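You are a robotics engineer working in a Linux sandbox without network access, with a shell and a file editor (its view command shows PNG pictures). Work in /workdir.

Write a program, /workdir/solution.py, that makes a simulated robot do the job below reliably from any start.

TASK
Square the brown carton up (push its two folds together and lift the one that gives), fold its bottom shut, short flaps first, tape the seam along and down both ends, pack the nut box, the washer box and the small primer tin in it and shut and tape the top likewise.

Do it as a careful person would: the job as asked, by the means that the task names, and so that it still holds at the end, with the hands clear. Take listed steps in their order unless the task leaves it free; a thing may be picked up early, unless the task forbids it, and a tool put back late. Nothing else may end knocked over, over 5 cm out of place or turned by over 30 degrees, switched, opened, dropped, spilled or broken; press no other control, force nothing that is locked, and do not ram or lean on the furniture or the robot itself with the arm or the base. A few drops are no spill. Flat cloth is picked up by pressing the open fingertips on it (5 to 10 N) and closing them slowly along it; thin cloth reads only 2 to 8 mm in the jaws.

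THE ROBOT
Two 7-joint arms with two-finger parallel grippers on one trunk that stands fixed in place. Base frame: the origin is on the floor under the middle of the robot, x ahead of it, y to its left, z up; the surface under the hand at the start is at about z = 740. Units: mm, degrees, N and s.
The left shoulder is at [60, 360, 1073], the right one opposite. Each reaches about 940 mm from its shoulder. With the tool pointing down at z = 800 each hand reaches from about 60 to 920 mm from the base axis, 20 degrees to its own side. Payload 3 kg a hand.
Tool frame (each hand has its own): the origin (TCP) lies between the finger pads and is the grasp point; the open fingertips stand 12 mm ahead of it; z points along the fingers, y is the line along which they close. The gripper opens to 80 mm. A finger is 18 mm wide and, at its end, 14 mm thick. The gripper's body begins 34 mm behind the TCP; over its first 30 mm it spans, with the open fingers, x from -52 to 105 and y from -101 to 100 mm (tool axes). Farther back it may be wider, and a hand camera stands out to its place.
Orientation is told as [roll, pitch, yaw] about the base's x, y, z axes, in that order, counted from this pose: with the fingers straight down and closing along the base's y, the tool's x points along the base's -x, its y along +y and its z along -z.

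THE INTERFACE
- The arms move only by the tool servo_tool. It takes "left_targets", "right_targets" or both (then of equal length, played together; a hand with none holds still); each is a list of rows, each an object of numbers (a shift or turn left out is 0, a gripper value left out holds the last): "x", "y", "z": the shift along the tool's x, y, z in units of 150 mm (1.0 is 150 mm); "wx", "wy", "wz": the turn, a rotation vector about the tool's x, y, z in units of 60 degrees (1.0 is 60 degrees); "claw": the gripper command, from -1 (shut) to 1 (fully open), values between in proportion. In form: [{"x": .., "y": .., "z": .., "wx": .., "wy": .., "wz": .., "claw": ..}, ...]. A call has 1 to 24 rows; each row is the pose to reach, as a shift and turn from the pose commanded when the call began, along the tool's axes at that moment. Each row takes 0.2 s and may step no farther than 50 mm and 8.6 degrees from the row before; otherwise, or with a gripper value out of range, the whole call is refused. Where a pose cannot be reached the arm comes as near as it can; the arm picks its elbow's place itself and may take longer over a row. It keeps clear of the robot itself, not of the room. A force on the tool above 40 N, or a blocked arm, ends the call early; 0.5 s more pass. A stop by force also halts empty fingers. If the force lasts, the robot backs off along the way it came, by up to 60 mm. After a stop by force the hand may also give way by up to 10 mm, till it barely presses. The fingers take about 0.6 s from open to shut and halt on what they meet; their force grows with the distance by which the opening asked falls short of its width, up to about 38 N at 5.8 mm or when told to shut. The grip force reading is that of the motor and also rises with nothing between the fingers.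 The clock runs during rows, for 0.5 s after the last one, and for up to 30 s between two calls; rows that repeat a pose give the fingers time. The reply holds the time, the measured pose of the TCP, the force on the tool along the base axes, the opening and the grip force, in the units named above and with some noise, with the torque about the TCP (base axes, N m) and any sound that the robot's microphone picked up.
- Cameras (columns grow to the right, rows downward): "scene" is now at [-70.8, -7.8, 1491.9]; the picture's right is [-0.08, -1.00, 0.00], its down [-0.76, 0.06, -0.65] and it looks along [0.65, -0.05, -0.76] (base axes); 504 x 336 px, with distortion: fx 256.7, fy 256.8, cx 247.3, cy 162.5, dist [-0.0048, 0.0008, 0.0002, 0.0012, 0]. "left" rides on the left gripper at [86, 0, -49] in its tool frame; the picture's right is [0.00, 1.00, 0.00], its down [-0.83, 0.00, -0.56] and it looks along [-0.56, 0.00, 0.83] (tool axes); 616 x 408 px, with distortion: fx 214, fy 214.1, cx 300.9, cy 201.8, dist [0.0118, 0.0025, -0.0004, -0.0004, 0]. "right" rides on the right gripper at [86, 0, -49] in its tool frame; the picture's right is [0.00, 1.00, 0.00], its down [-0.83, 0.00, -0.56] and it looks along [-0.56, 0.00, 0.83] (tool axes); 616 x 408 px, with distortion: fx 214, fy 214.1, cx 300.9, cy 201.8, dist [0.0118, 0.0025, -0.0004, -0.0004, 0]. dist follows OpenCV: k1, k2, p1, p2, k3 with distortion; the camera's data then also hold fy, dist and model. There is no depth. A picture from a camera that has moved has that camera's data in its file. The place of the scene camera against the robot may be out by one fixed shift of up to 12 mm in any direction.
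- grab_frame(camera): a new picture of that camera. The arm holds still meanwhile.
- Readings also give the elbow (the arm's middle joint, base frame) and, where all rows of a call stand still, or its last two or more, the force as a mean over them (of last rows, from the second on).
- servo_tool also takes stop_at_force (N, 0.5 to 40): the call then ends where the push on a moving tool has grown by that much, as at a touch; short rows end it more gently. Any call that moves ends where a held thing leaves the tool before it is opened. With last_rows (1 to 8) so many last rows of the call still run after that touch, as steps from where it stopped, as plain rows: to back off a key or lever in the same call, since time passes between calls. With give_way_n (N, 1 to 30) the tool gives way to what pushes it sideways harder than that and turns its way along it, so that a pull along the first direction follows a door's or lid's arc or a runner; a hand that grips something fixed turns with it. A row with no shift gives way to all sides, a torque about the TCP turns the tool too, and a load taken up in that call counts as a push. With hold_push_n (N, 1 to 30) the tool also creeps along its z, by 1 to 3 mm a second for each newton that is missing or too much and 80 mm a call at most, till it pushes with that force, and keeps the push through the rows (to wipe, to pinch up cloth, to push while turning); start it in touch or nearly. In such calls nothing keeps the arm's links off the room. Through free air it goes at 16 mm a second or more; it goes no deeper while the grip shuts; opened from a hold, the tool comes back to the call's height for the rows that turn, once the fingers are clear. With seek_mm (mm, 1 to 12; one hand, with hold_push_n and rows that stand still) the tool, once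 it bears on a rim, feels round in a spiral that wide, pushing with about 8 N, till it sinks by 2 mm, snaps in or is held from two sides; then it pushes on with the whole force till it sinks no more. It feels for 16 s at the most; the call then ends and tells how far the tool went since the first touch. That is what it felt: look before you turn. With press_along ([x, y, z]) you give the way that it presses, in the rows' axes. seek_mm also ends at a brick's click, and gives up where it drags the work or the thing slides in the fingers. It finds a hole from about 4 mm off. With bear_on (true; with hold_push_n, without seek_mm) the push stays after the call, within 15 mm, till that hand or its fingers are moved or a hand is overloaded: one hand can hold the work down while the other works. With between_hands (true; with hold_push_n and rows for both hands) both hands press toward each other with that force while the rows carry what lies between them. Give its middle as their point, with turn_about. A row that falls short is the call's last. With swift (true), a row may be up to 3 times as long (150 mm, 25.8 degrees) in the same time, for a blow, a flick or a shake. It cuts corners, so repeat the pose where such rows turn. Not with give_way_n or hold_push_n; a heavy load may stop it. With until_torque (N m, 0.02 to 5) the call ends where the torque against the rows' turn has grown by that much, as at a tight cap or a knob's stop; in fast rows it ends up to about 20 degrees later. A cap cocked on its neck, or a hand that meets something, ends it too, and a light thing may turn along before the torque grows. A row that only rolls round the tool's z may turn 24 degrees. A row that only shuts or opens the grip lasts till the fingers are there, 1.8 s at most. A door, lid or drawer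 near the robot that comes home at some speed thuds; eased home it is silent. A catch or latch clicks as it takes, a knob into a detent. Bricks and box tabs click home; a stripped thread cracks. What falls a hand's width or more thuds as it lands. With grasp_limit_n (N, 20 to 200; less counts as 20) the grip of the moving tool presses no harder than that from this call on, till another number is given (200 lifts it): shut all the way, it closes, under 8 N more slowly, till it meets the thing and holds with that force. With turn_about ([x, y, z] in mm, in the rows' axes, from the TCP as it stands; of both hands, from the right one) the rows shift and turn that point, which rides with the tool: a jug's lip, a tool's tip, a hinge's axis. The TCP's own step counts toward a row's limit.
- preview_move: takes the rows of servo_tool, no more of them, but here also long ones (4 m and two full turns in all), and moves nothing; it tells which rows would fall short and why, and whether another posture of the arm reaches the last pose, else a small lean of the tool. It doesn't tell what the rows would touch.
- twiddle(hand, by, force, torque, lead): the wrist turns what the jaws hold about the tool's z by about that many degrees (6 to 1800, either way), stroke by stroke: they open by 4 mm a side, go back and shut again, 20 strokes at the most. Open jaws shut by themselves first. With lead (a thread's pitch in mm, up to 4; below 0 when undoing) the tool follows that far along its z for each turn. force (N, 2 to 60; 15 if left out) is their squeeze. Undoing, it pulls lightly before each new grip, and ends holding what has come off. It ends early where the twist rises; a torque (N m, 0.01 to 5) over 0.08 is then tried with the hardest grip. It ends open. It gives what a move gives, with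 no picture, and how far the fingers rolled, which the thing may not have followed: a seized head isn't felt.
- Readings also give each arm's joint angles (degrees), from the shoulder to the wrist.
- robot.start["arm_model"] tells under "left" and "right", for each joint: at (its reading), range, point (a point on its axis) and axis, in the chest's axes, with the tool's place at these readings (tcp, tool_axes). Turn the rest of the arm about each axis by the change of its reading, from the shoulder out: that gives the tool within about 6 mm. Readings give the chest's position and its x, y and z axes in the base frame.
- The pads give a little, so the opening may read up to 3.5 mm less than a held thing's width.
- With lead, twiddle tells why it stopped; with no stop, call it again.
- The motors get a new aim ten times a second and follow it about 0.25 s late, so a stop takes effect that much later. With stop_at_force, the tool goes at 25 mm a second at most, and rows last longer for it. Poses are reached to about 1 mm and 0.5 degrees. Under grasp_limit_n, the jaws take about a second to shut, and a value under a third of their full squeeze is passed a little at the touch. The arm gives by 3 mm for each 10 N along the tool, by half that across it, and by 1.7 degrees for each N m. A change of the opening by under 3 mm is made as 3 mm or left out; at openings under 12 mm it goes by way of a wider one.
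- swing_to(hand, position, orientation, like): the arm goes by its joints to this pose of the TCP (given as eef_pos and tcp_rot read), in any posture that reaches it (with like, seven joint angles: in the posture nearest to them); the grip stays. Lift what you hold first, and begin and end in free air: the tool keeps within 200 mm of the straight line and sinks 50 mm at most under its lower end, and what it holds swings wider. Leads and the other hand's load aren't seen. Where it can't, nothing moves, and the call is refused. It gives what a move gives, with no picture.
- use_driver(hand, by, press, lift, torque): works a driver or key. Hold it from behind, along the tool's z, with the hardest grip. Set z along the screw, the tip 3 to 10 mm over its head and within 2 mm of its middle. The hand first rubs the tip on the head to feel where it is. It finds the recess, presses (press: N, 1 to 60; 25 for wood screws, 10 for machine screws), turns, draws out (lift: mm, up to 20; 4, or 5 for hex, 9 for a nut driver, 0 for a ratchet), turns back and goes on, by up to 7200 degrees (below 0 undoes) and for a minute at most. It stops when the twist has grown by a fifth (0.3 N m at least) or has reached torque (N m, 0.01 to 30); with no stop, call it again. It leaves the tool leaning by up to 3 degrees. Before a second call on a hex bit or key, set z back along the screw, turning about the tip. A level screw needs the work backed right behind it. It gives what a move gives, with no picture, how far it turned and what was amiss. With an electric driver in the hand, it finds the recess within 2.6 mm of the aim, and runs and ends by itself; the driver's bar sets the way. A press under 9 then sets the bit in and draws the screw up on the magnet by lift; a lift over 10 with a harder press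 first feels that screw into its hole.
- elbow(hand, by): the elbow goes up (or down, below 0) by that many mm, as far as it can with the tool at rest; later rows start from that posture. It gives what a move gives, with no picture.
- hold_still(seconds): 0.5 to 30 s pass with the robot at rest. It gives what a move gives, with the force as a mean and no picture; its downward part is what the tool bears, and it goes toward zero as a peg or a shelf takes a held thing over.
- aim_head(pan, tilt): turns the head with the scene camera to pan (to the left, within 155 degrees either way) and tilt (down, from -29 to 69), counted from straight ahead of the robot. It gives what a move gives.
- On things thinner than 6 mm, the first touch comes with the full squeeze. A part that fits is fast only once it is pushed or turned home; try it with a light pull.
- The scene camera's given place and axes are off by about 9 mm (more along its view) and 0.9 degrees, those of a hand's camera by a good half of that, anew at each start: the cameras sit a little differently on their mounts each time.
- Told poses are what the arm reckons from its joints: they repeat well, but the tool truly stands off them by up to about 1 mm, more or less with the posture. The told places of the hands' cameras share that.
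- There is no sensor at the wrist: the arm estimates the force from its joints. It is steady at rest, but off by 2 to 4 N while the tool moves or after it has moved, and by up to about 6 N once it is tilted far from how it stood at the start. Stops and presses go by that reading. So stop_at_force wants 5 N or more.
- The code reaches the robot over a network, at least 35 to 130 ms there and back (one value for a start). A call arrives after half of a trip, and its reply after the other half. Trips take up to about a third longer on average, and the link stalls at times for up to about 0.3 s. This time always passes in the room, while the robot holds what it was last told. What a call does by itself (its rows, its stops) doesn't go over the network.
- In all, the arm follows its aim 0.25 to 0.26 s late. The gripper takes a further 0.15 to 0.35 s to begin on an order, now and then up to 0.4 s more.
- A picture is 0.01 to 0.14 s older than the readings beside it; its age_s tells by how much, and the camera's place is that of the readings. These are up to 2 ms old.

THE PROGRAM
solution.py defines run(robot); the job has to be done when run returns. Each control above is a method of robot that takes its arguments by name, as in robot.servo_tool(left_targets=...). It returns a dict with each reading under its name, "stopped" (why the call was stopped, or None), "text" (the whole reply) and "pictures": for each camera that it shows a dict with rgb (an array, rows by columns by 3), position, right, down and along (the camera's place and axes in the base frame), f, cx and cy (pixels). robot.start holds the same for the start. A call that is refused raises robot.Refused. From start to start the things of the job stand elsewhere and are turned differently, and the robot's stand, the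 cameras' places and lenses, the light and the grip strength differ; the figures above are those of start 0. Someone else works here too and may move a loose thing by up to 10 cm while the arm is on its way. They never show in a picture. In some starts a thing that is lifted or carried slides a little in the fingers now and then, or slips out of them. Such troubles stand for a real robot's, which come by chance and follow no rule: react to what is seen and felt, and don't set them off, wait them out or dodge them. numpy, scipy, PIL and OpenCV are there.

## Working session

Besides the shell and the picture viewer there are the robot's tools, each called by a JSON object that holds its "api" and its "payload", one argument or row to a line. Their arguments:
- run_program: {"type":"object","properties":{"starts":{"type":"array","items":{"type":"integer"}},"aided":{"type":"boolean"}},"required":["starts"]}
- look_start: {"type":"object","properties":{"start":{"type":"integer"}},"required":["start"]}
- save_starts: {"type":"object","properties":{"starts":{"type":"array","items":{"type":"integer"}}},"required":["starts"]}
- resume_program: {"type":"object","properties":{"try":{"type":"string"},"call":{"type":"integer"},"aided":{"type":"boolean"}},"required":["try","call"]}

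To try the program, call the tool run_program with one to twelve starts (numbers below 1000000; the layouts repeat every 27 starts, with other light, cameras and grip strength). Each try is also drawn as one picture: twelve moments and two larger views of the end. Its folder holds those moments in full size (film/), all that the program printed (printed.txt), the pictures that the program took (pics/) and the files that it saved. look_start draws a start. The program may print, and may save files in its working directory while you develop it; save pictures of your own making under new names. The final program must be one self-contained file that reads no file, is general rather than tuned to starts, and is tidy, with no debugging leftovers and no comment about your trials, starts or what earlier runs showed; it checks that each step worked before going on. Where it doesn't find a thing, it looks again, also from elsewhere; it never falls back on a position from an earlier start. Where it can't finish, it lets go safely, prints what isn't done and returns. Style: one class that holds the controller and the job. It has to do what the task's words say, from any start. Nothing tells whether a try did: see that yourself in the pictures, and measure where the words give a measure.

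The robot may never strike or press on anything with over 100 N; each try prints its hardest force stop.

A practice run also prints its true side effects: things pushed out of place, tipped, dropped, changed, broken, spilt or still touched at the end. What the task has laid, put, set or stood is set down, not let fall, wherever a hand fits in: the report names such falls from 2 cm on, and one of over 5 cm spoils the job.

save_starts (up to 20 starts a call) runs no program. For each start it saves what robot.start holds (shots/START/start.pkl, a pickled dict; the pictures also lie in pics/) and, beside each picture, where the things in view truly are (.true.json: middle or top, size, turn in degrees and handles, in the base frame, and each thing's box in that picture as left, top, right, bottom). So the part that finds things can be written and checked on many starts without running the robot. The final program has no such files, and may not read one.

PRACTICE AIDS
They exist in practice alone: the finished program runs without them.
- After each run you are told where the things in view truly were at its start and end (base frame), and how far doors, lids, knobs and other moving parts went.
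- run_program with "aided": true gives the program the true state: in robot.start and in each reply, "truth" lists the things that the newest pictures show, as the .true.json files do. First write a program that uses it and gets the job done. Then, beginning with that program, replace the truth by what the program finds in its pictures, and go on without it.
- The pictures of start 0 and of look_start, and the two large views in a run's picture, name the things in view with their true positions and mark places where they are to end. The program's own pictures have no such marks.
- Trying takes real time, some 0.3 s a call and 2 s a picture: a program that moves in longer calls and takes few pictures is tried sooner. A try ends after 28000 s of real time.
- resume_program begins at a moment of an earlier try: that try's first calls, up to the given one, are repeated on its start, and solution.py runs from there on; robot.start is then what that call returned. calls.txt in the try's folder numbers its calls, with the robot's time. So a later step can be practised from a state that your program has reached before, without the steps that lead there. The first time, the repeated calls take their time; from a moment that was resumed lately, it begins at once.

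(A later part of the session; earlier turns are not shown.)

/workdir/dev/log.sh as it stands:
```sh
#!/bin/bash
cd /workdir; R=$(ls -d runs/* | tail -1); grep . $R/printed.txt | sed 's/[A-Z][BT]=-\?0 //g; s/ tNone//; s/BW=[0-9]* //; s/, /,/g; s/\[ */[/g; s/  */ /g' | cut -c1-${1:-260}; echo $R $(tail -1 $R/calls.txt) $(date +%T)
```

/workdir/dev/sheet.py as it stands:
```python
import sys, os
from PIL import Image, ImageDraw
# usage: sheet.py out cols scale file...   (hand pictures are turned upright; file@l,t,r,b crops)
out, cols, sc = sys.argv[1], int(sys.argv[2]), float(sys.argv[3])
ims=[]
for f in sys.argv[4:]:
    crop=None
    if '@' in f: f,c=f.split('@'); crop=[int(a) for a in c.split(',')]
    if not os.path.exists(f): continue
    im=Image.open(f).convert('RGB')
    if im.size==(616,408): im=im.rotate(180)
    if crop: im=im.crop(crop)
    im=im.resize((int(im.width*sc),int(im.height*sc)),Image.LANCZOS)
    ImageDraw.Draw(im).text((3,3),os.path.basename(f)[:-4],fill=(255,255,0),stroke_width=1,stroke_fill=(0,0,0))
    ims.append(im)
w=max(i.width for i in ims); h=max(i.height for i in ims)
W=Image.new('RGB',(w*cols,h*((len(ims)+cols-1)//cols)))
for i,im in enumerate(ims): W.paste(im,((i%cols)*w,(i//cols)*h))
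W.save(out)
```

```bash
cd /workdir; dev/log.sh; R=$(ls -d runs/* | tail -1); python3 dev/sheet.py pics/a.png 3 1 $R/{a90_s,pre_left_l,pre_right_r,upright_s,over_s,free_s}.png
```

```text
[4] down FL[-1.7 0. 1.6] FR[0.8 1.6 0.1] o 50.0 80.0 qL[27,47,14,99,-18,36,-24] qR[-10,41,1,108,15,38,-37] ['stopped in row 2 (right hand): the force on the tool passed its limit at 40 N (the readings are from after the stop); the commanded pose is now the me'
[6] squeeze FL[-7.6 23. 9.1] FR[6.2 -17.9 -1.7] o 50.2 80.1 qL[28,49,14,96,-17,38,-24] qR[-10,40,1,109,15,36,-36] []
 TRUE squeeze: LW=2 | carton:[598,-197,742] y-75.0 t0 inside:[555,-208,829] y-75.0 gun:[599,-646,769] y1.0 t0
[8] a20 FL[-3.5 10.8 5.3] FR[4.7 -11.9 0.1] o 50.2 80.1 qL[27,48,14,97,-17,37,-24] qR[-9,33,1,111,14,41,-35] []
 TRUE a20: LW=2 | carton:[598,-194,758] y-75.0 t8 inside:[551,-194,844] y-75.0 gun:[599,-646,769] y1.0 t0
[12] a60 FL[-0.1 2.6 -1.4] FR[0.3 -0.7 -0.3] o 50.0 80.0 qL[15,48,23,110,-15,10,-32] qR[-8,21,5,116,18,50,-30] []
 TRUE a60: LW=61 RW=61 | carton:[597,-195,745] y-75.0 t1 inside:[555,-209,832] y-75.0
[14] a72 FL[-0.1 5. -5.1] FR[0.8 -4.2 5.9] o 50.0 80.0 qL[15,48,23,110,-15,10,-32] qR[-2,17,4,120,10,45,-21] []
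 TRUE a72: LW=72 RW=72 | carton:[597,-194,744] y-75.0 t1 inside:[555,-207,831] y-75.0
[16] a90 FL[1.1 2.9 0.9] FR[1. -2.5 0. ] o 50.0 80.0 qL[9,43,26,118,-15,8,-34] qR[1,15,6,123,10,44,-15] []
 TRUE a90: LW=80 RW=80 | carton:[589,-166,742] y-75.0 t0 inside:[546,-178,828] y-75.0 gun:[599,-646,769] y1.0 t0
[23] pre_left FL[-1. 1.4 -0.1] FR[-1.6 1.6 0.7] o 80.0 80.0 qL[2,99,80,122,-158,134,118] qR[1,15,6,123,10,44,-15] []
 TRUE pre_left: LW=22 RW=22 | carton:[569,-94,742] y-75.0 t0 inside:[525,-105,828] y-75.0
[27] grip_left FL[0. -2.1 1. ] FR[-1.6 1.4 0.6] o 0.0 80.0 qL[-2,96,78,120,-157,126,118] qR[1,15,6,123,10,44,-15] []
 TRUE grip_left: LW=22 RW=22 | carton:[569,-94,742] y-75.0 t0 inside:[525,-105,828] y-75.0
[32] pre_right FL[0.5 -0.5 0.5] FR[-0.8 1.2 -0.7] o 0.0 80.0 qL[-2,96,78,120,-157,126,118] qR[28,7,-33,166,157,62,-173] []
 TRUE pre_right: LW=22 RW=22 | carton:[569,-94,742] y-75.0 t0 inside:[525,-105,828] y-75.0
[36] grip_right FL[0.4 0.1 0.5] FR[-0.3 1. -0.8] o 0.0 0.0 qL[-2,96,78,120,-157,126,118] qR[29,14,-30,158,161,60,-169] []
 TRUE grip_right: LW=22 RW=22 | carton:[569,-94,742] y-75.0 t0 inside:[525,-105,828] y-75.0
[42] upright FL[0.3 1.5 -1.5] FR[0.6 1.9 0.1] o 0.0 0.0 qL[-13,82,99,81,-61,102,88] qR[-26,20,35,103,-13,83,-1] []
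 TRUE upright: LW=22 RW=22 | carton:[569,-94,742] y-75.0 t0 inside:[525,-105,828] y-75.0
[46] over FL[0.2 1.5 -0.3] FR[0.2 0.7 0. ] o 0.0 0.0 qL[-22,35,68,110,-15,48,119] qR[-30,12,44,115,-28,72,-43] []
 TRUE over: LW=22 RW=22 | carton:[569,-94,742] y-75.0 t0 inside:[525,-105,828] y-75.0
[49] back FL[-0.1 1.8 -0.9] FR[-0.4 0.6 -0.2] o 0.0 0.0 qL[10,19,43,114,9,40,119] qR[-14,32,42,89,-38,84,-40] []
 TRUE back: LW=22 RW=22 | carton:[569,-94,742] y-75.0 t0 inside:[525,-105,828] y-75.0
[50] set FL[0.5 -0.8 1.2] FR[-0.2 1.3 0.6] o 0.0 0.0 qL[10,20,42,114,8,38,119] qR[-14,33,41,90,-38,82,-39] []
 TRUE set: LW=22 RW=22 | carton:[569,-94,742] y-75.0 t0 inside:[525,-105,828] y-75.0
[53] free FL[1.2 0.5 -0.4] FR[-0.2 1.1 -1.2] o 70.0 69.8 qL[9,16,43,112,11,44,118] qR[-14,30,42,87,-36,87,-42] []
 TRUE free: LW=22 RW=22 | carton:[569,-94,742] y-75.0 t0 inside:[525,-105,828] y-75.0
runs/014_start6 44 53.4 s grab_frame 05:52:03
```

View /workdir/pics/a.png

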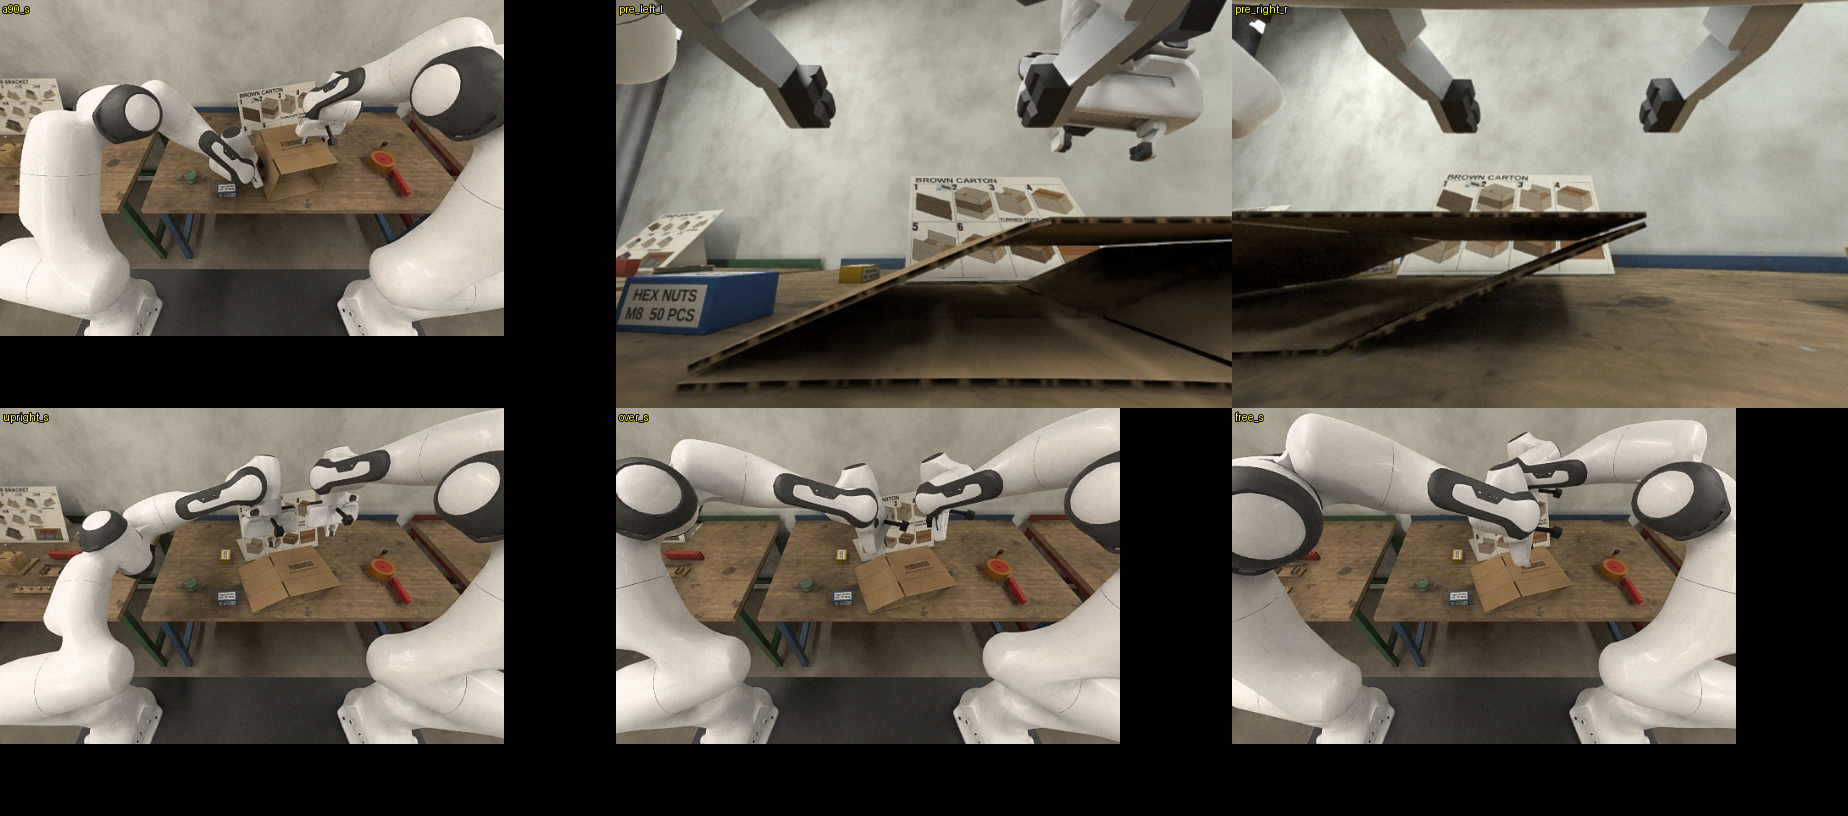

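```bash
cd /workdir; ls; ls dev runs; cat dev/base.py; cat dev/mk.sh dev/log.sh; cat dev/p1.py
```

```text
dev
pics
runs
shots
solution.py
start0
dev:
base.py
e1.py
e2.py
e3.py
e4.py
e5.py
e6.py
e7.py
e8.py
ik.py
log.sh
mk.sh
p1.py
sheet.py
vis.py

runs:
003_start1
004_start6
005_start6
006_start2
007_start6
008_start6
009_start6
010_start6
011_start6
012_start6
013_start6
014_start6
import json, time
import numpy as np
import cv2
from scipy.spatial.transform import Rotation as Rot

R0 = np.diag([-1.0, 1.0, -1.0])
HANDS = ("left", "right")
np.set_printoptions(precision=1, suppress=True, linewidth=200)

def V(*a): return np.array(a, float)
def unit(v): v = np.asarray(v, float); return v / np.linalg.norm(v)
def rot(axis, deg): return Rot.from_rotvec(unit(axis) * np.radians(deg)).as_matrix()
X, Y, Z = np.eye(3)
def frame(z, x=None, y=None):
    z = unit(z)
    if x is not None:
        x = unit(np.asarray(x, float) - z * np.dot(x, z)); y = np.cross(z, x)
    else:
        y = unit(np.asarray(y, float) - z * np.dot(y, z)); x = np.cross(y, z)
    return np.column_stack([x, y, z])
def rpy(r): return Rot.from_euler("xyz", r, degrees=True).as_matrix() @ R0

class Base:
    def __init__(self, robot):
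        self.robot = robot
        self.r = robot.start
        self.cmd = {}
        self.truth = {}
        self.note(robot.start)
        self.sync()
    def note(self, r):
        if "left_eef_pos" in r: self.r = r
        if r.get("truth"):
            th = r["truth"]
            if isinstance(th, dict): th = th.get("things", [])
            for t in th: self.truth[t["name"]] = dict(t, t=r.get("time_s"))
        return r
    def pose(self, h): return np.array(self.r[h + "_eef_pos"], float), rpy(self.r[h + "_tcp_rot"])
    def force(self, h): return np.array(self.r[h + "_contact_force"], float)
    def sync(self, hands=HANDS):
        for h in hands: self.cmd[h] = self.pose(h)
    def show(self, tag="", hands=HANDS):
        r = self.r
        s = f"[{r['time_s']:.1f}] {tag}"
        for h in hands:
            s += f"\n    {h[0]} p{V(*r[h+'_eef_pos'])} e{self.pose(h)[0]-self.cmd[h][0]} r{V(*r[h+'_tcp_rot'])} F{V(*r[h+'_contact_force'])} T{r[h+'_ft_torque']} o{r[h+'_opening']} g{r[h+'_grip_force']} q{[round(a) for a in r[h+'_joint angles']]}"
        known = ("time_s", "left_", "right_", "chest", "head")
        extra = [l for l in r["text"].split("\n") if l.strip() and not l.startswith(known) and "joints allow" not in l and not l.startswith("stopped in row")]
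        if r.get("stopped"): s += f"\n    STOPPED {r['stopped'][:110]}"
        if extra: s += "\n    " + " | ".join(extra)[:600]
        print(s)
    def row(self, h, p, R, opening=None):
        p0, Rc = self.cmd[h]
        d = Rc.T @ (p - p0) / 150.0
        w = Rot.from_matrix(Rc.T @ R).as_rotvec(degrees=True) / 60.0
        row = dict(zip(("x", "y", "z", "wx", "wy", "wz"), map(float, [*d, *w])))
        if opening is not None: row["claw"] = float(np.clip(opening / 40.0 - 1, -1, 1))
        return row
    def move(self, left=None, right=None, step=40.0, turn=7.5, opening=None, **kw):
        """left/right: a pose or a list of poses (p, R); both lists equally long."""
        ways = {h: ([w] if isinstance(w, tuple) else list(w)) for h, w in (("left", left), ("right", right)) if w is not None}
        n = max(len(w) for w in ways.values())
        fine = {h: [] for h in ways}
        last = {h: self.cmd[h] for h in ways}
        for i in range(n):
            k = 1; seg = {}
            for h, w in ways.items():
                p, R = w[min(i, len(w) - 1)]
                p = last[h][0] if p is None else np.asarray(p, float)
                R = last[h][1] if R is None else R
                rv = Rot.from_matrix(last[h][1].T @ R).as_rotvec()
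                k = max(k, int(np.ceil(np.linalg.norm(p - last[h][0]) / step - 1e-6)), int(np.ceil(np.degrees(np.linalg.norm(rv)) / turn - 1e-6)))
                seg[h] = (p, R, rv)
            for h, (p, R, rv) in seg.items():
                for j in range(1, k + 1):
                    fine[h].append((last[h][0] + (p - last[h][0]) * j / k, last[h][1] @ Rot.from_rotvec(rv * j / k).as_matrix()))
                last[h] = (p, R)
        total = len(next(iter(fine.values())))
        for a in range(0, total, 24):
            args = {}
            for h in fine:
                o = opening.get(h) if isinstance(opening, dict) else opening
                args[h + "_targets"] = [self.row(h, p, R, o) for p, R in fine[h][a:a + 24]]
            r = self.note(self.robot.servo_tool(**args, **kw))
            if r["stopped"] or "out of reach" in r["text"] or any(k in kw for k in ("give_way_n", "hold_push_n")):
                self.sync(list(fine))
                if r["stopped"]: return r
            else:
                for h in fine: self.cmd[h] = fine[h][a:a + 24][-1]
        return r
    def go(self, h, p=None, R=None, **kw): return self.move(**{h: (p, R)}, **kw)
    def grip(self, h, opening, **kw): return self.move(**{h: [self.cmd[h]] * 2}, opening=opening, **kw)
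    def swing(self, h, p, R, like=None):
        o = Rot.from_matrix(R @ R0.T).as_euler("xyz", degrees=True)
        kw = {} if like is None else dict(like=[float(a) for a in like])
        r = self.note(self.robot.swing_to(hand=h, position=[float(a) for a in p], orientation=[float(a) for a in o], **kw))
        self.sync([h]); return r
    def snap(self, cam, name=None):
        r = self.note(self.robot.grab_frame(camera=cam))
        pic = r["pictures"][cam]
        if name:
            cv2.imwrite(name + ".png", pic["rgb"][:, :, ::-1])
            json.dump({k: np.asarray(v).tolist() for k, v in pic.items() if k != "rgb"} | {"truth": r.get("truth")}, open(name + ".json", "w"))
        return pic
    def cam_pose(self, at, target, xhint):
        """Tool pose that puts the hand camera at `at`, looking at `target`."""
        along = unit(np.asarray(target, float) - at)
        C = frame(along, x=xhint)
        R = C @ rot(Y, 34.1)
        return np.asarray(at, float) - R @ V(86, 0, -49), R
    def state(self, tag="", cams=("scene",), save=False):
        seen = {}
        for cam in cams:
            r = self.robot.grab_frame(camera=cam); self.note(r)
            for t in r.get("truth") or []: seen[t["name"]] = t
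            if save:
                pic = r["pictures"][cam]; name = tag.replace(" ", "_") + "_" + cam[0]
                cv2.imwrite(name + ".png", pic["rgb"][:, :, ::-1])
                json.dump({k: np.asarray(v).tolist() for k, v in pic.items() if k != "rgb"} | {"truth": r.get("truth")}, open(name + ".json", "w"))
        ang = " ".join(f"{''.join(w[0] for w in k.split()[2:4]).upper()}={t['now']:.0f}" for k, t in sorted(seen.items(), key=lambda a: a[0].split()[::-1]) if "now" in t)
        oth = " ".join(f"{k.split()[-1]}:{[int(a) for a in t.get('centre', t.get('top'))]} y{t.get('yaw')} t{t.get('tilt')}" for k, t in seen.items() if "now" not in t and not any(w in k for w in ("box", "tin", "leaflet")))
        print(f"   TRUE {tag}: {ang} | {oth}")
        return seen
#!/bin/bash
# builds solution.py from the given dev files and pads the printed tail
cd /workdir
cat "$@" > solution.py
cat >> solution.py <<'EOT'

_run = run
def run(robot):
    try:
        _run(robot)
    finally:
        print("\n" * 2500)
EOT
date
#!/bin/bash
cd /workdir; R=$(ls -d runs/* | tail -1); grep . $R/printed.txt | sed 's/[A-Z][BT]=-\?0 //g; s/ tNone//; s/BW=[0-9]* //; s/, /,/g; s/\[ */[/g; s/  */ /g' | cut -c1-${1:-260}; echo $R $(tail -1 $R/calls.txt) $(date +%T)
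def cs(a): return np.cos(np.radians(a)), np.sin(np.radians(a))
def line(b, tag, cams=("scene",), save=True):
    r = b.r
    print(f"[{r['time_s']:.0f}] {tag} FL{b.force('left')} FR{b.force('right')} o {r['left_opening']} {r['right_opening']} qL{[round(a) for a in r['left_joint angles']]} qR{[round(a) for a in r['right_joint angles']]}",
          [l[:150] for l in r["text"].split("\n") if l.strip() and not l.startswith(("time_s", "left_", "right_", "chest", "head", "stops so")) and "joints allow" not in l])
    if cams: return b.state(tag, cams, save)
def open_tube(b):
    C = b.truth["brown carton"]; c = V(*C["centre"]); c[2] = 740
    u = rot(Z, C["yaw"]) @ X; n = rot(Z, C["yaw"]) @ Y
    A = c - 120 * u; H = c + 120 * u + 3.3 * Z
    RL = frame(-Z, x=-u); RR = frame(-Z, x=-n)
    def poses(a, sq=None):
        c_, s = cs(a)
        if sq is None: sq = np.interp(a, [2, 7, 15, 35], [10, 10, 5, 0])
        Rr = rot(n, np.interp(a, [20, 40, 60, 72], [11, 16, 16, 8])) @ RR
        fold = H + 170 * (c_ * u + s * Z) + 3.3 * s * u
        pr = fold - Rr @ V(0, -40, np.interp(a, [60, 72], [5, 1.0])) - sq * u
        Rl = rot(n, -np.interp(a, [30, 60], [0, 20])) @ RL
        pl = A + (sq - 18) * u + 3 * Z - Rl @ V(9, 0, 11)
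        return (pl, Rl), (pr, Rr)
    L, R = poses(2, -8)
    b.move(left=(L[0] + 80 * Z, L[1]), right=(R[0] + 80 * Z, R[1]), opening=dict(left=50, right=80))
    b.move(left=L, right=R); line(b, "down", ())
    L, R = poses(2); b.move(left=L, right=R, step=4); line(b, "squeeze", ("right",))
    def to(a0, a):
        P = [poses(x) for x in np.linspace(a0, a, max(3, int(abs(a - a0) / 3)))]
        b.move(left=[p[0] for p in P], right=[p[1] for p in P], step=10); line(b, f"a{a}", ("right", "left"))
    to(2, 20); to(20, 60); to(60, 72)
    P = [poses(x) for x in np.linspace(72, 90, 6)]
    L = b.cmd["left"]
    b.move(left=[(L[0] - k * 6 * u + k * 3 * Z, L[1]) for k in range(1, 7)], right=[p[1] for p in P]); seen = line(b, "a90", ("left", "right", "scene"))
    return c, u, n
def grip_flaps(b, c, u, n):
    c_, s = cs(22)
    Rg = frame(c_ * n - s * Z, x=-Z)
    for h, sg in (("left", -1), ("right", 1)):
        p = c + sg * 121.6 * u + 103 * Z - 118 * n
        p0, R_ = b.cmd[h]
        if h == "left": way = [(p0 + 120 * Z - 30 * u, R_), (p - 60 * n - 90 * u + 30 * Z, Rg), (p - 50 * n + 10 * Z, Rg)]
        else: way = [(p0 + 25 * Z + 10 * u, R_), (p0 + 40 * Z - 190 * n + 40 * u, R_), (p - 50 * n + 10 * Z, Rg)]
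        b.move(**{h: way}, opening=80); line(b, "pre_" + h, (h,))
        b.go(h, p, Rg, step=15); b.grip(h, 0, grasp_limit_n=25); line(b, "grip_" + h, (h,))
def run(robot):
    b = Base(robot)
    c, u, n = open_tube(b)
    grip_flaps(b, c, u, n)
    m0 = c + 88.3 * Z
    rel = {h: b.cmd[h] for h in HANDS}
    def carry(m, pitch, yaw=0, shear=0):
        out = {}
        Q = rot(Z, yaw) @ rot(u, -pitch)
        S = rot(n, -shear)
        for h, sg in (("left", -1), ("right", 1)):
            w = m0 + sg * 120 * u
            out[h] = (m + Q @ (sg * 120 * u + S @ (rel[h][0] - w)), Q @ S @ rel[h][1])
        return out
    def path(W):
        P = [carry(*w) for w in W]
        return b.move(left=[p["left"] for p in P], right=[p["right"] for p in P], step=25, turn=6)
    goal = V(560, -200, 740 + 137.5)
    def height(a): c_, s = cs(a); return 740 + 88.3 * c_ + 137.5 * s + 15
    path([(np.r_[(m0 + (goal - m0) * a / 90)[:2], height(a)], a) for a in np.linspace(0, 90, 16)]); line(b, "upright", ("scene", "left"))
    m = goal + 15 * Z
    path([(m, 90, 0, a) for a in np.linspace(0, 55, 10)]); line(b, "over", ("scene", "left"))
    path([(m, 90, a * 60 / 55, 55 - a) for a in np.linspace(0, 55, 10)]); line(b, "back", ("scene", "left"))
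    path([(goal, 90, 60, 0)]); line(b, "set", ("scene", "left"))
    b.move(left=b.cmd["left"], right=b.cmd["right"], opening=70)
    path([(goal + 50 * Z, 90, 60, 0)]); line(b, "free", ("scene", "left", "right"))
```

```bash
cd /workdir; cat dev/e6.py; cat dev/e8.py; cat dev/ik.py; cat dev/vis.py; cat dev/sheet.py; cat shots/6/pics/*scene*.true.json | head -c 5000
```

```text
def run(robot):
    b = Base(robot)
    C = b.truth["brown carton"]; c = V(*C["centre"]); c[2] = 740
    u = rot(Z, C["yaw"]) @ X; n = rot(Z, C["yaw"]) @ Y
    A = c - 120 * u; H = c + 120 * u
    RL = frame(-Z, x=-u); RR = frame(-Z, x=u)
    pl = A - 16 * u + 14 * Z
    b.move(left=(pl + 100 * Z, RL), right=(H + 186 * u + 100 * Z, RR), opening=50)
    b.move(left=(pl, RL), right=(H + 186 * u + 13 * Z, RR)); b.show("down")
    def line(tag):
        print(tag, b.force("left"), b.force("right"), b.pose("right")[0]); b.state(tag, ("left","scene"), True)
    def poses(a, back=0):
        s, c_ = np.sin(np.radians(a)), np.cos(np.radians(a))
        sq = np.interp(a, [2, 7, 15, 35], [11, 11, 5, 0])
        Rr = rot(n, np.interp(a, [7, 40, 70, 110], [0, 20, 20, 10])) @ RR
        pr = H + 170 * (c_ * u + s * Z) + 3 * Z - Rr @ V(-9, 0, 4) - sq * u + back * u
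        h = np.interp(a, [40, 70, 110], [0, 40, 75])
        Rl = rot(n, -np.interp(a, [25, 40, 70, 110], [0, 10, 42, 65])) @ RL
        pl = A + h * (c_ * u + s * Z) + 4 * Z - Rl @ V(-9, 0, 10) + sq * u - back * u - np.interp(a, [40, 50], [0, 3]) * u + np.interp(a,[25,40],[0,3])*Z
        return (pl, Rl), (pr, Rr)
    a0 = 2
    def to(a, back=0):
        nonlocal a0
        P = [poses(x, back) for x in np.linspace(a0, a, max(3, int(abs(a - a0) / 3)))]; a0 = a
        b.move(left=[p[0] for p in P], right=[p[1] for p in P], step=8); line(f"a{a}_{back}")
    for a in (2, 8, 20, 40, 60, 80, 90): to(a)
    for a in (80, 70, 60): to(a)
    for a in (100, 110, 120): to(a)
    for a in (100, 90, 80): to(a)
    to(80, 40)
    robot.hold_still(seconds=10); line("wait")
ROLLER = V(-179.5, -32.5, 0)
def gun_pose(c, T, phi):
    hd = np.cos(np.radians(phi)) * T + np.sin(np.radians(phi)) * Z
    R = frame(np.cross(T, Z), x=hd)
    return c - R @ ROLLER, R
def run(robot):
    b = Base(robot)
    b.go("left", V(560, -10, 860))
    p, R = b.cam_pose(V(540, 30, 880), V(588, -162, 770), -Z)
    b.go("left", p, R); b.show("look")
    def line(tag):
        print(tag, "F", b.force("right"), "T", b.r["right_ft_torque"], "o", b.r["right_opening"], "roller", b.pose("right")[0] + b.pose("right")[1] @ ROLLER, b.r["stopped"], [l for l in b.r["text"].split("\n")[15:] if not l.startswith(("chest","head","right j"))]); b.snap("left", tag)
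    T = rot(Z, 15) @ -X
    for k, (S, phi, F) in enumerate([(V(610, -156, 750.5 + 12), 90, 6), (V(610, -156, 750.5 + 12), 80, 20), (V(610, -156, 750.5 + 12), 122, 6), (V(610, -156, 750.5 + 12), 50, 8)]):
        b.move(right=gun_pose(S + 40 * Z, T, phi))
        b.move(right=gun_pose(S + 6 * Z, T, phi), step=10)
        F0 = b.force("right")
        for d in range(2, -24, -2):
            b.move(right=gun_pose(S + d * Z, T, phi))
            if (b.force("right") - F0)[2] > F: break
        S = S + d * Z; print(d, F0)
        line(f"k{k}_0")
        b.move(right=gun_pose(S + 50 * T, T, phi), step=6); line(f"k{k}_1")
        b.move(right=gun_pose(S + 50 * T + 30 * Z, T, phi), step=6); line(f"k{k}_2")
import pickle, sys, numpy as np
sys.path.insert(0,'/workdir/dev')
from base import *
M=pickle.load(open('/workdir/shots/0/start.pkl','rb'))['arm_model']
CH=V(0,0,1073)
def fk(h,q,full=False):
    m=M[h]; R=np.eye(3); t=np.zeros(3); pts=[]; ax=[]
    for i in range(7):
        a=unit(m['axis'][i]); p=V(*m['point'][i])
        pts.append(R@p+t+CH); ax.append(R@a)
        th=np.radians(q[i]-m['at'][i]); K=np.array([[0,-a[2],a[1]],[a[2],0,-a[0]],[-a[1],a[0],0]])
        Ri=np.eye(3)+np.sin(th)*K+(1-np.cos(th))*K@K
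        t=R@(p-Ri@p)+t; R=R@Ri
    P=R@V(*m['tcp'])+t+CH; T=R@np.array(m['tool_axes']).T
    return (P,T,np.array(pts),np.array(ax)) if full else (P,T)
def ik(h,p,R,q=None,it=60,null=0.05):
    m=M[h]; q=np.array(m['at'] if q is None else q,float); lo,hi=np.array(m['range']).T
    mid=(lo+hi)/2; half=(hi-lo)/2
    for k in range(it):
        P,T,pts,ax=fk(h,q,True)
        e=np.r_[(p-P)/300,Rot.from_matrix(R@T.T).as_rotvec()]
        J=np.vstack([np.cross(ax,P-pts).T/300,ax.T])
        Ji=J.T@np.linalg.inv(J@J.T+1e-3*np.eye(6))
        g=-null*((q-mid)/half)**3 if k<it-8 else np.zeros(7)
        d=Ji@e+(np.eye(7)-Ji@J)@g
        d*=min(1,0.25/max(np.abs(d).max(),1e-9))
        q=np.clip(q+np.degrees(d),lo,hi)
    P,T=fk(h,q)
    return q,np.linalg.norm(p-P),np.degrees(np.linalg.norm(Rot.from_matrix(R@T.T).as_rotvec()))
def follow(h,poses,q=None):
    q=np.array(M[h]['at'] if q is None else q,float); out=[]
    for p,R in poses:
        p0,Ra=fk(h,q); rv=Rot.from_matrix(Ra.T@R).as_rotvec()
        n=int(max(np.linalg.norm(p-p0)/60,np.degrees(np.linalg.norm(rv))/12))+1
        for j in range(1,n+1):
            q,e,a=ik(h,p0+(p-p0)*j/n,Ra@Rot.from_rotvec(rv*j/n).as_matrix(),q,it=14)
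        out.append((q,e,a))
    return out
def margin(h,q):
    lo,hi=np.array(M[h]['range']).T; return np.minimum(q-lo,hi-q).min()
if __name__=='__main__':
    for s in (0,1,6): print([np.sign(np.round(a,1)).tolist() for a in pickle.load(open(f'/workdir/shots/{s}/start.pkl','rb'))['arm_model']['left']['axis']][::2])
    print(fk('right',[24,23,-28,112,-33,46,112])[0], fk('left',[20,46,19,111,-1,10,-42])[0])
    for c in (V(580,-150,845),V(520,-280,845),V(660,-60,845)):
      for yaw in (180,150,120,90):
        T=rot(Z,yaw)@X; z=np.cross(T,Z); P=[]
        for s,dz,phi in ((-132,-50,110),(-132,12,100),(0,12,80),(132,12,40),(132,-50,10),(132,-50,60)):
            hd=np.cos(np.radians(phi))*T+np.sin(np.radians(phi))*Z; R=frame(z,x=hd)
            P.append((c+s*T+dz*Z+R@V(178,32,0),R))
        print(c,yaw,' '.join(f'{margin("right",q):.0f}/{q[6]:.0f}/{q[3]:.0f}{"!" if e+a>1 else ""}' for q,e,a in follow('right',P)))
import json, numpy as np, cv2
def load(path):
    path=path[:-4] if path.endswith('.png') else path
    c=json.load(open(path+'.json')); c['rgb']=cv2.imread(path+'.png')[:,:,::-1].copy()
    for k in ('position','right','down','along','dist'): c[k]=np.array(c[k],float)
    return c
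def project(c,P):
    P=np.asarray(P,float)-c['position']
    z=P@c['along']; z=np.where(z>1,z,np.nan); x=P@c['right']/z; y=P@c['down']/z
    k1,k2,p1,p2,k3=c['dist']; r2=x*x+y*y; s=1+k1*r2+k2*r2*r2+k3*r2**3
    xd=x*s+2*p1*x*y+p2*(r2+2*x*x); yd=y*s+p1*(r2+2*y*y)+2*p2*x*y
    return np.stack([c['f']*xd+c['cx'],c['fy']*yd+c['cy']],-1)
def ray(c,uv):
    K=np.array([[c['f'],0,c['cx']],[0,c['fy'],c['cy']],[0,0,1]])
    n=cv2.undistortPoints(np.array(uv,float).reshape(-1,1,2),K,c['dist']).reshape(-1,2)
    return n[:,:1]*c['right']+n[:,1:]*c['down']+c['along']
def rectify(c,o,u,v,ur,vr,s,grid=None):
    a=np.arange(ur[0],ur[1],1/s); b=np.arange(vr[1],vr[0],-1/s)
    P=np.asarray(o,float)+a[None,:,None]*np.asarray(u,float)+b[:,None,None]*np.asarray(v,float)
    uv=np.nan_to_num(project(c,P),nan=-10).astype(np.float32)
    im=cv2.remap(c['rgb'],uv[...,0],uv[...,1],cv2.INTER_CUBIC)
    if grid:
        ov=im.copy()
        for g in np.arange(np.ceil(ur[0]/grid)*grid,ur[1],grid):
            x=int(round((g-ur[0])*s)); cv2.line(ov,(x,0),(x,im.shape[0]),(0,255,255),1); cv2.putText(im,f'{g:.0f}',(x+2,12),0,0.4,(255,255,0))
        for g in np.arange(np.ceil(vr[0]/grid)*grid,vr[1],grid):
            y=int(round((vr[1]-g)*s)); cv2.line(ov,(0,y),(im.shape[1],y),(0,255,255),1); cv2.putText(im,f'{g:.0f}',(2,y-2),0,0.4,(255,255,0))
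        im=cv2.addWeighted(im,0.75,ov,0.25,0)
    return im
def save(p,im): cv2.imwrite(p,np.ascontiguousarray(im[:,:,::-1]) if im.ndim==3 else im)
import sys, os
from PIL import Image, ImageDraw
# usage: sheet.py out cols scale file...   (hand pictures are turned upright; file@l,t,r,b crops)
out, cols, sc = sys.argv[1], int(sys.argv[2]), float(sys.argv[3])
ims=[]
for f in sys.argv[4:]:
    crop=None
    if '@' in f: f,c=f.split('@'); crop=[int(a) for a in c.split(',')]
    if not os.path.exists(f): continue
    im=Image.open(f).convert('RGB')
    if im.size==(616,408): im=im.rotate(180)
    if crop: im=im.crop(crop)
    im=im.resize((int(im.width*sc),int(im.height*sc)),Image.LANCZOS)
    ImageDraw.Draw(im).text((3,3),os.path.basename(f)[:-4],fill=(255,255,0),stroke_width=1,stroke_fill=(0,0,0))
    ims.append(im)
w=max(i.width for i in ims); h=max(i.height for i in ims)
W=Image.new('RGB',(w*cols,h*((len(ims)+cols-1)//cols)))
for i,im in enumerate(ims): W.paste(im,((i%cols)*w,(i//cols)*h))
W.save(out)
{"time_s": 0.0, "things": [{"name": "brown carton", "centre": [597.0, -196.0, 742.0], "size": [240.0, 101.0, 4.0], "yaw": -75.0, "tilt": 0, "foot_top_z": [740.0, 743.0]}, {"name": "nut box", "centre": [475.0, 95.0, 759.0], "size": [85.0, 52.0, 38.0], "yaw": -86.0, "tilt": 0, "foot_top_z": [740.0, 778.0], "box": [217, 183, 237, 198]}, {"name": "brown carton inside", "top": [554.0, -207.0, 828.0], "size": [228.0, 158.0], "yaw": -75.0}, {"name": "washer box", "centre": [745.0, 122.0, 756.0], "size": [75.0, 48.0, 32.0], "yaw": 1.0, "tilt": 0, "foot_top_z": [740.0, 772.0], "box": [220, 141, 230, 156]}, {"name": "small primer tin", "centre": [546.0, 265.0, 760.0], "size": [54.0, 54.0, 40.0], "yaw": 28.0, "tilt": 0, "foot_top_z": [740.0, 780.0], "box": [185, 170, 198, 185]}, {"name":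 "brown carton back bottom flap", "centre": [550.0, -384.0, 752.0], "handles": [[527.0, -431.0, 752.0]], "moves": "turns", "axis": [0.26, -0.97, 0.0], "pivot": [592.0, -373.0, 752.0], "now": 0.0, "shut_open": [90.0, 0.0], "box": [305, 166, 360, 190]}, {"name": "brown carton back wall", "centre": [641.0, -360.0, 752.0], "moves": "turns", "axis": [-0.97, -0.26, 0.0], "pivot": [672.0, -476.0, 750.0], "now": 178.0, "shut_open": [90.0, 0.0], "box": [296, 152, 350, 176]}, {"name": "brown carton front bottom flap", "centre": [507.0, -220.0, 742.0], "handles": [[463.0, -191.0, 742.0]], "moves": "turns", "axis": [-0.26, 0.97, 0.0], "pivot": [548.0, -209.0, 742.0], "now": 0.0, "shut_open": [90.0, 0.0], "box": [270, 177, 326, 201]}, {"name": "brown carton back top flap", "centre": [732.0, -336.0, 752.0], "handles": [[765.0, -327.0, 752.0]], "moves": "turns", "axis": [-0.26, 0.97, 0.0], "pivot": [690.0, -347.0, 752.0], "now": 0.0, "shut_open": [90.0, 0.0], "box": [289, 141, 338, 161]}, {"name": "brown carton left bottom flap", "centre": [501.0, -185.0, 749.0], "handles": [[475.0, -220.0, 750.0]], "moves": "turns", "axis": [0.26, -0.97, 0.03], "pivot": [543.0, -174.0, 749.0], "now": 0.0, "shut_open": [90.0, 0.0], "box": [270, 175, 312, 199]}, {"name": "brown carton left wall", "centre": [588.0, -162.0, 749.0], "moves": "turns", "axis": [-0.97, -0.26, 0.0], "pivot": [610.0, -244.0, 750.0], "now": 2.0, "shut_open": [90.0, 0.0], "box": [263, 162, 304, 184]}, {"name": "red tape gun", "centre": [599.0, -646.0, 769.0], "size": [307.0, 125.0, 58.0], "yaw": 1.0, "tilt": 0, "foot_top_z": [740.0, 798.0], "handles": [[506.0, -665.0, 769.0]], "box": [367, 141, 412, 196]}, {"name": "brown carton front top flap", "centre": [688.0, -171.0, 742.0], "handles": [[722.0, -163.0, 742.0]], "moves": "turns",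 "axis": [0.26, -0.97, 0.0], "pivot": [646.0, -183.0, 742.0], "now": 0.0, "shut_open": [90.0, 0.0]}, {"name": "brown carton left top flap", "centre": [675.0, -139.0, 749.0], "handles": [[709.0, -130.0, 749.0]], "moves": "turns", "axis": [-0.26, 0.97, -0.03], "pivot": [633.0, -150.0, 749.0], "now": 0.0, "shut_open": [90.0, 0.0], "box": [258, 150, 295, 168]}]}
```

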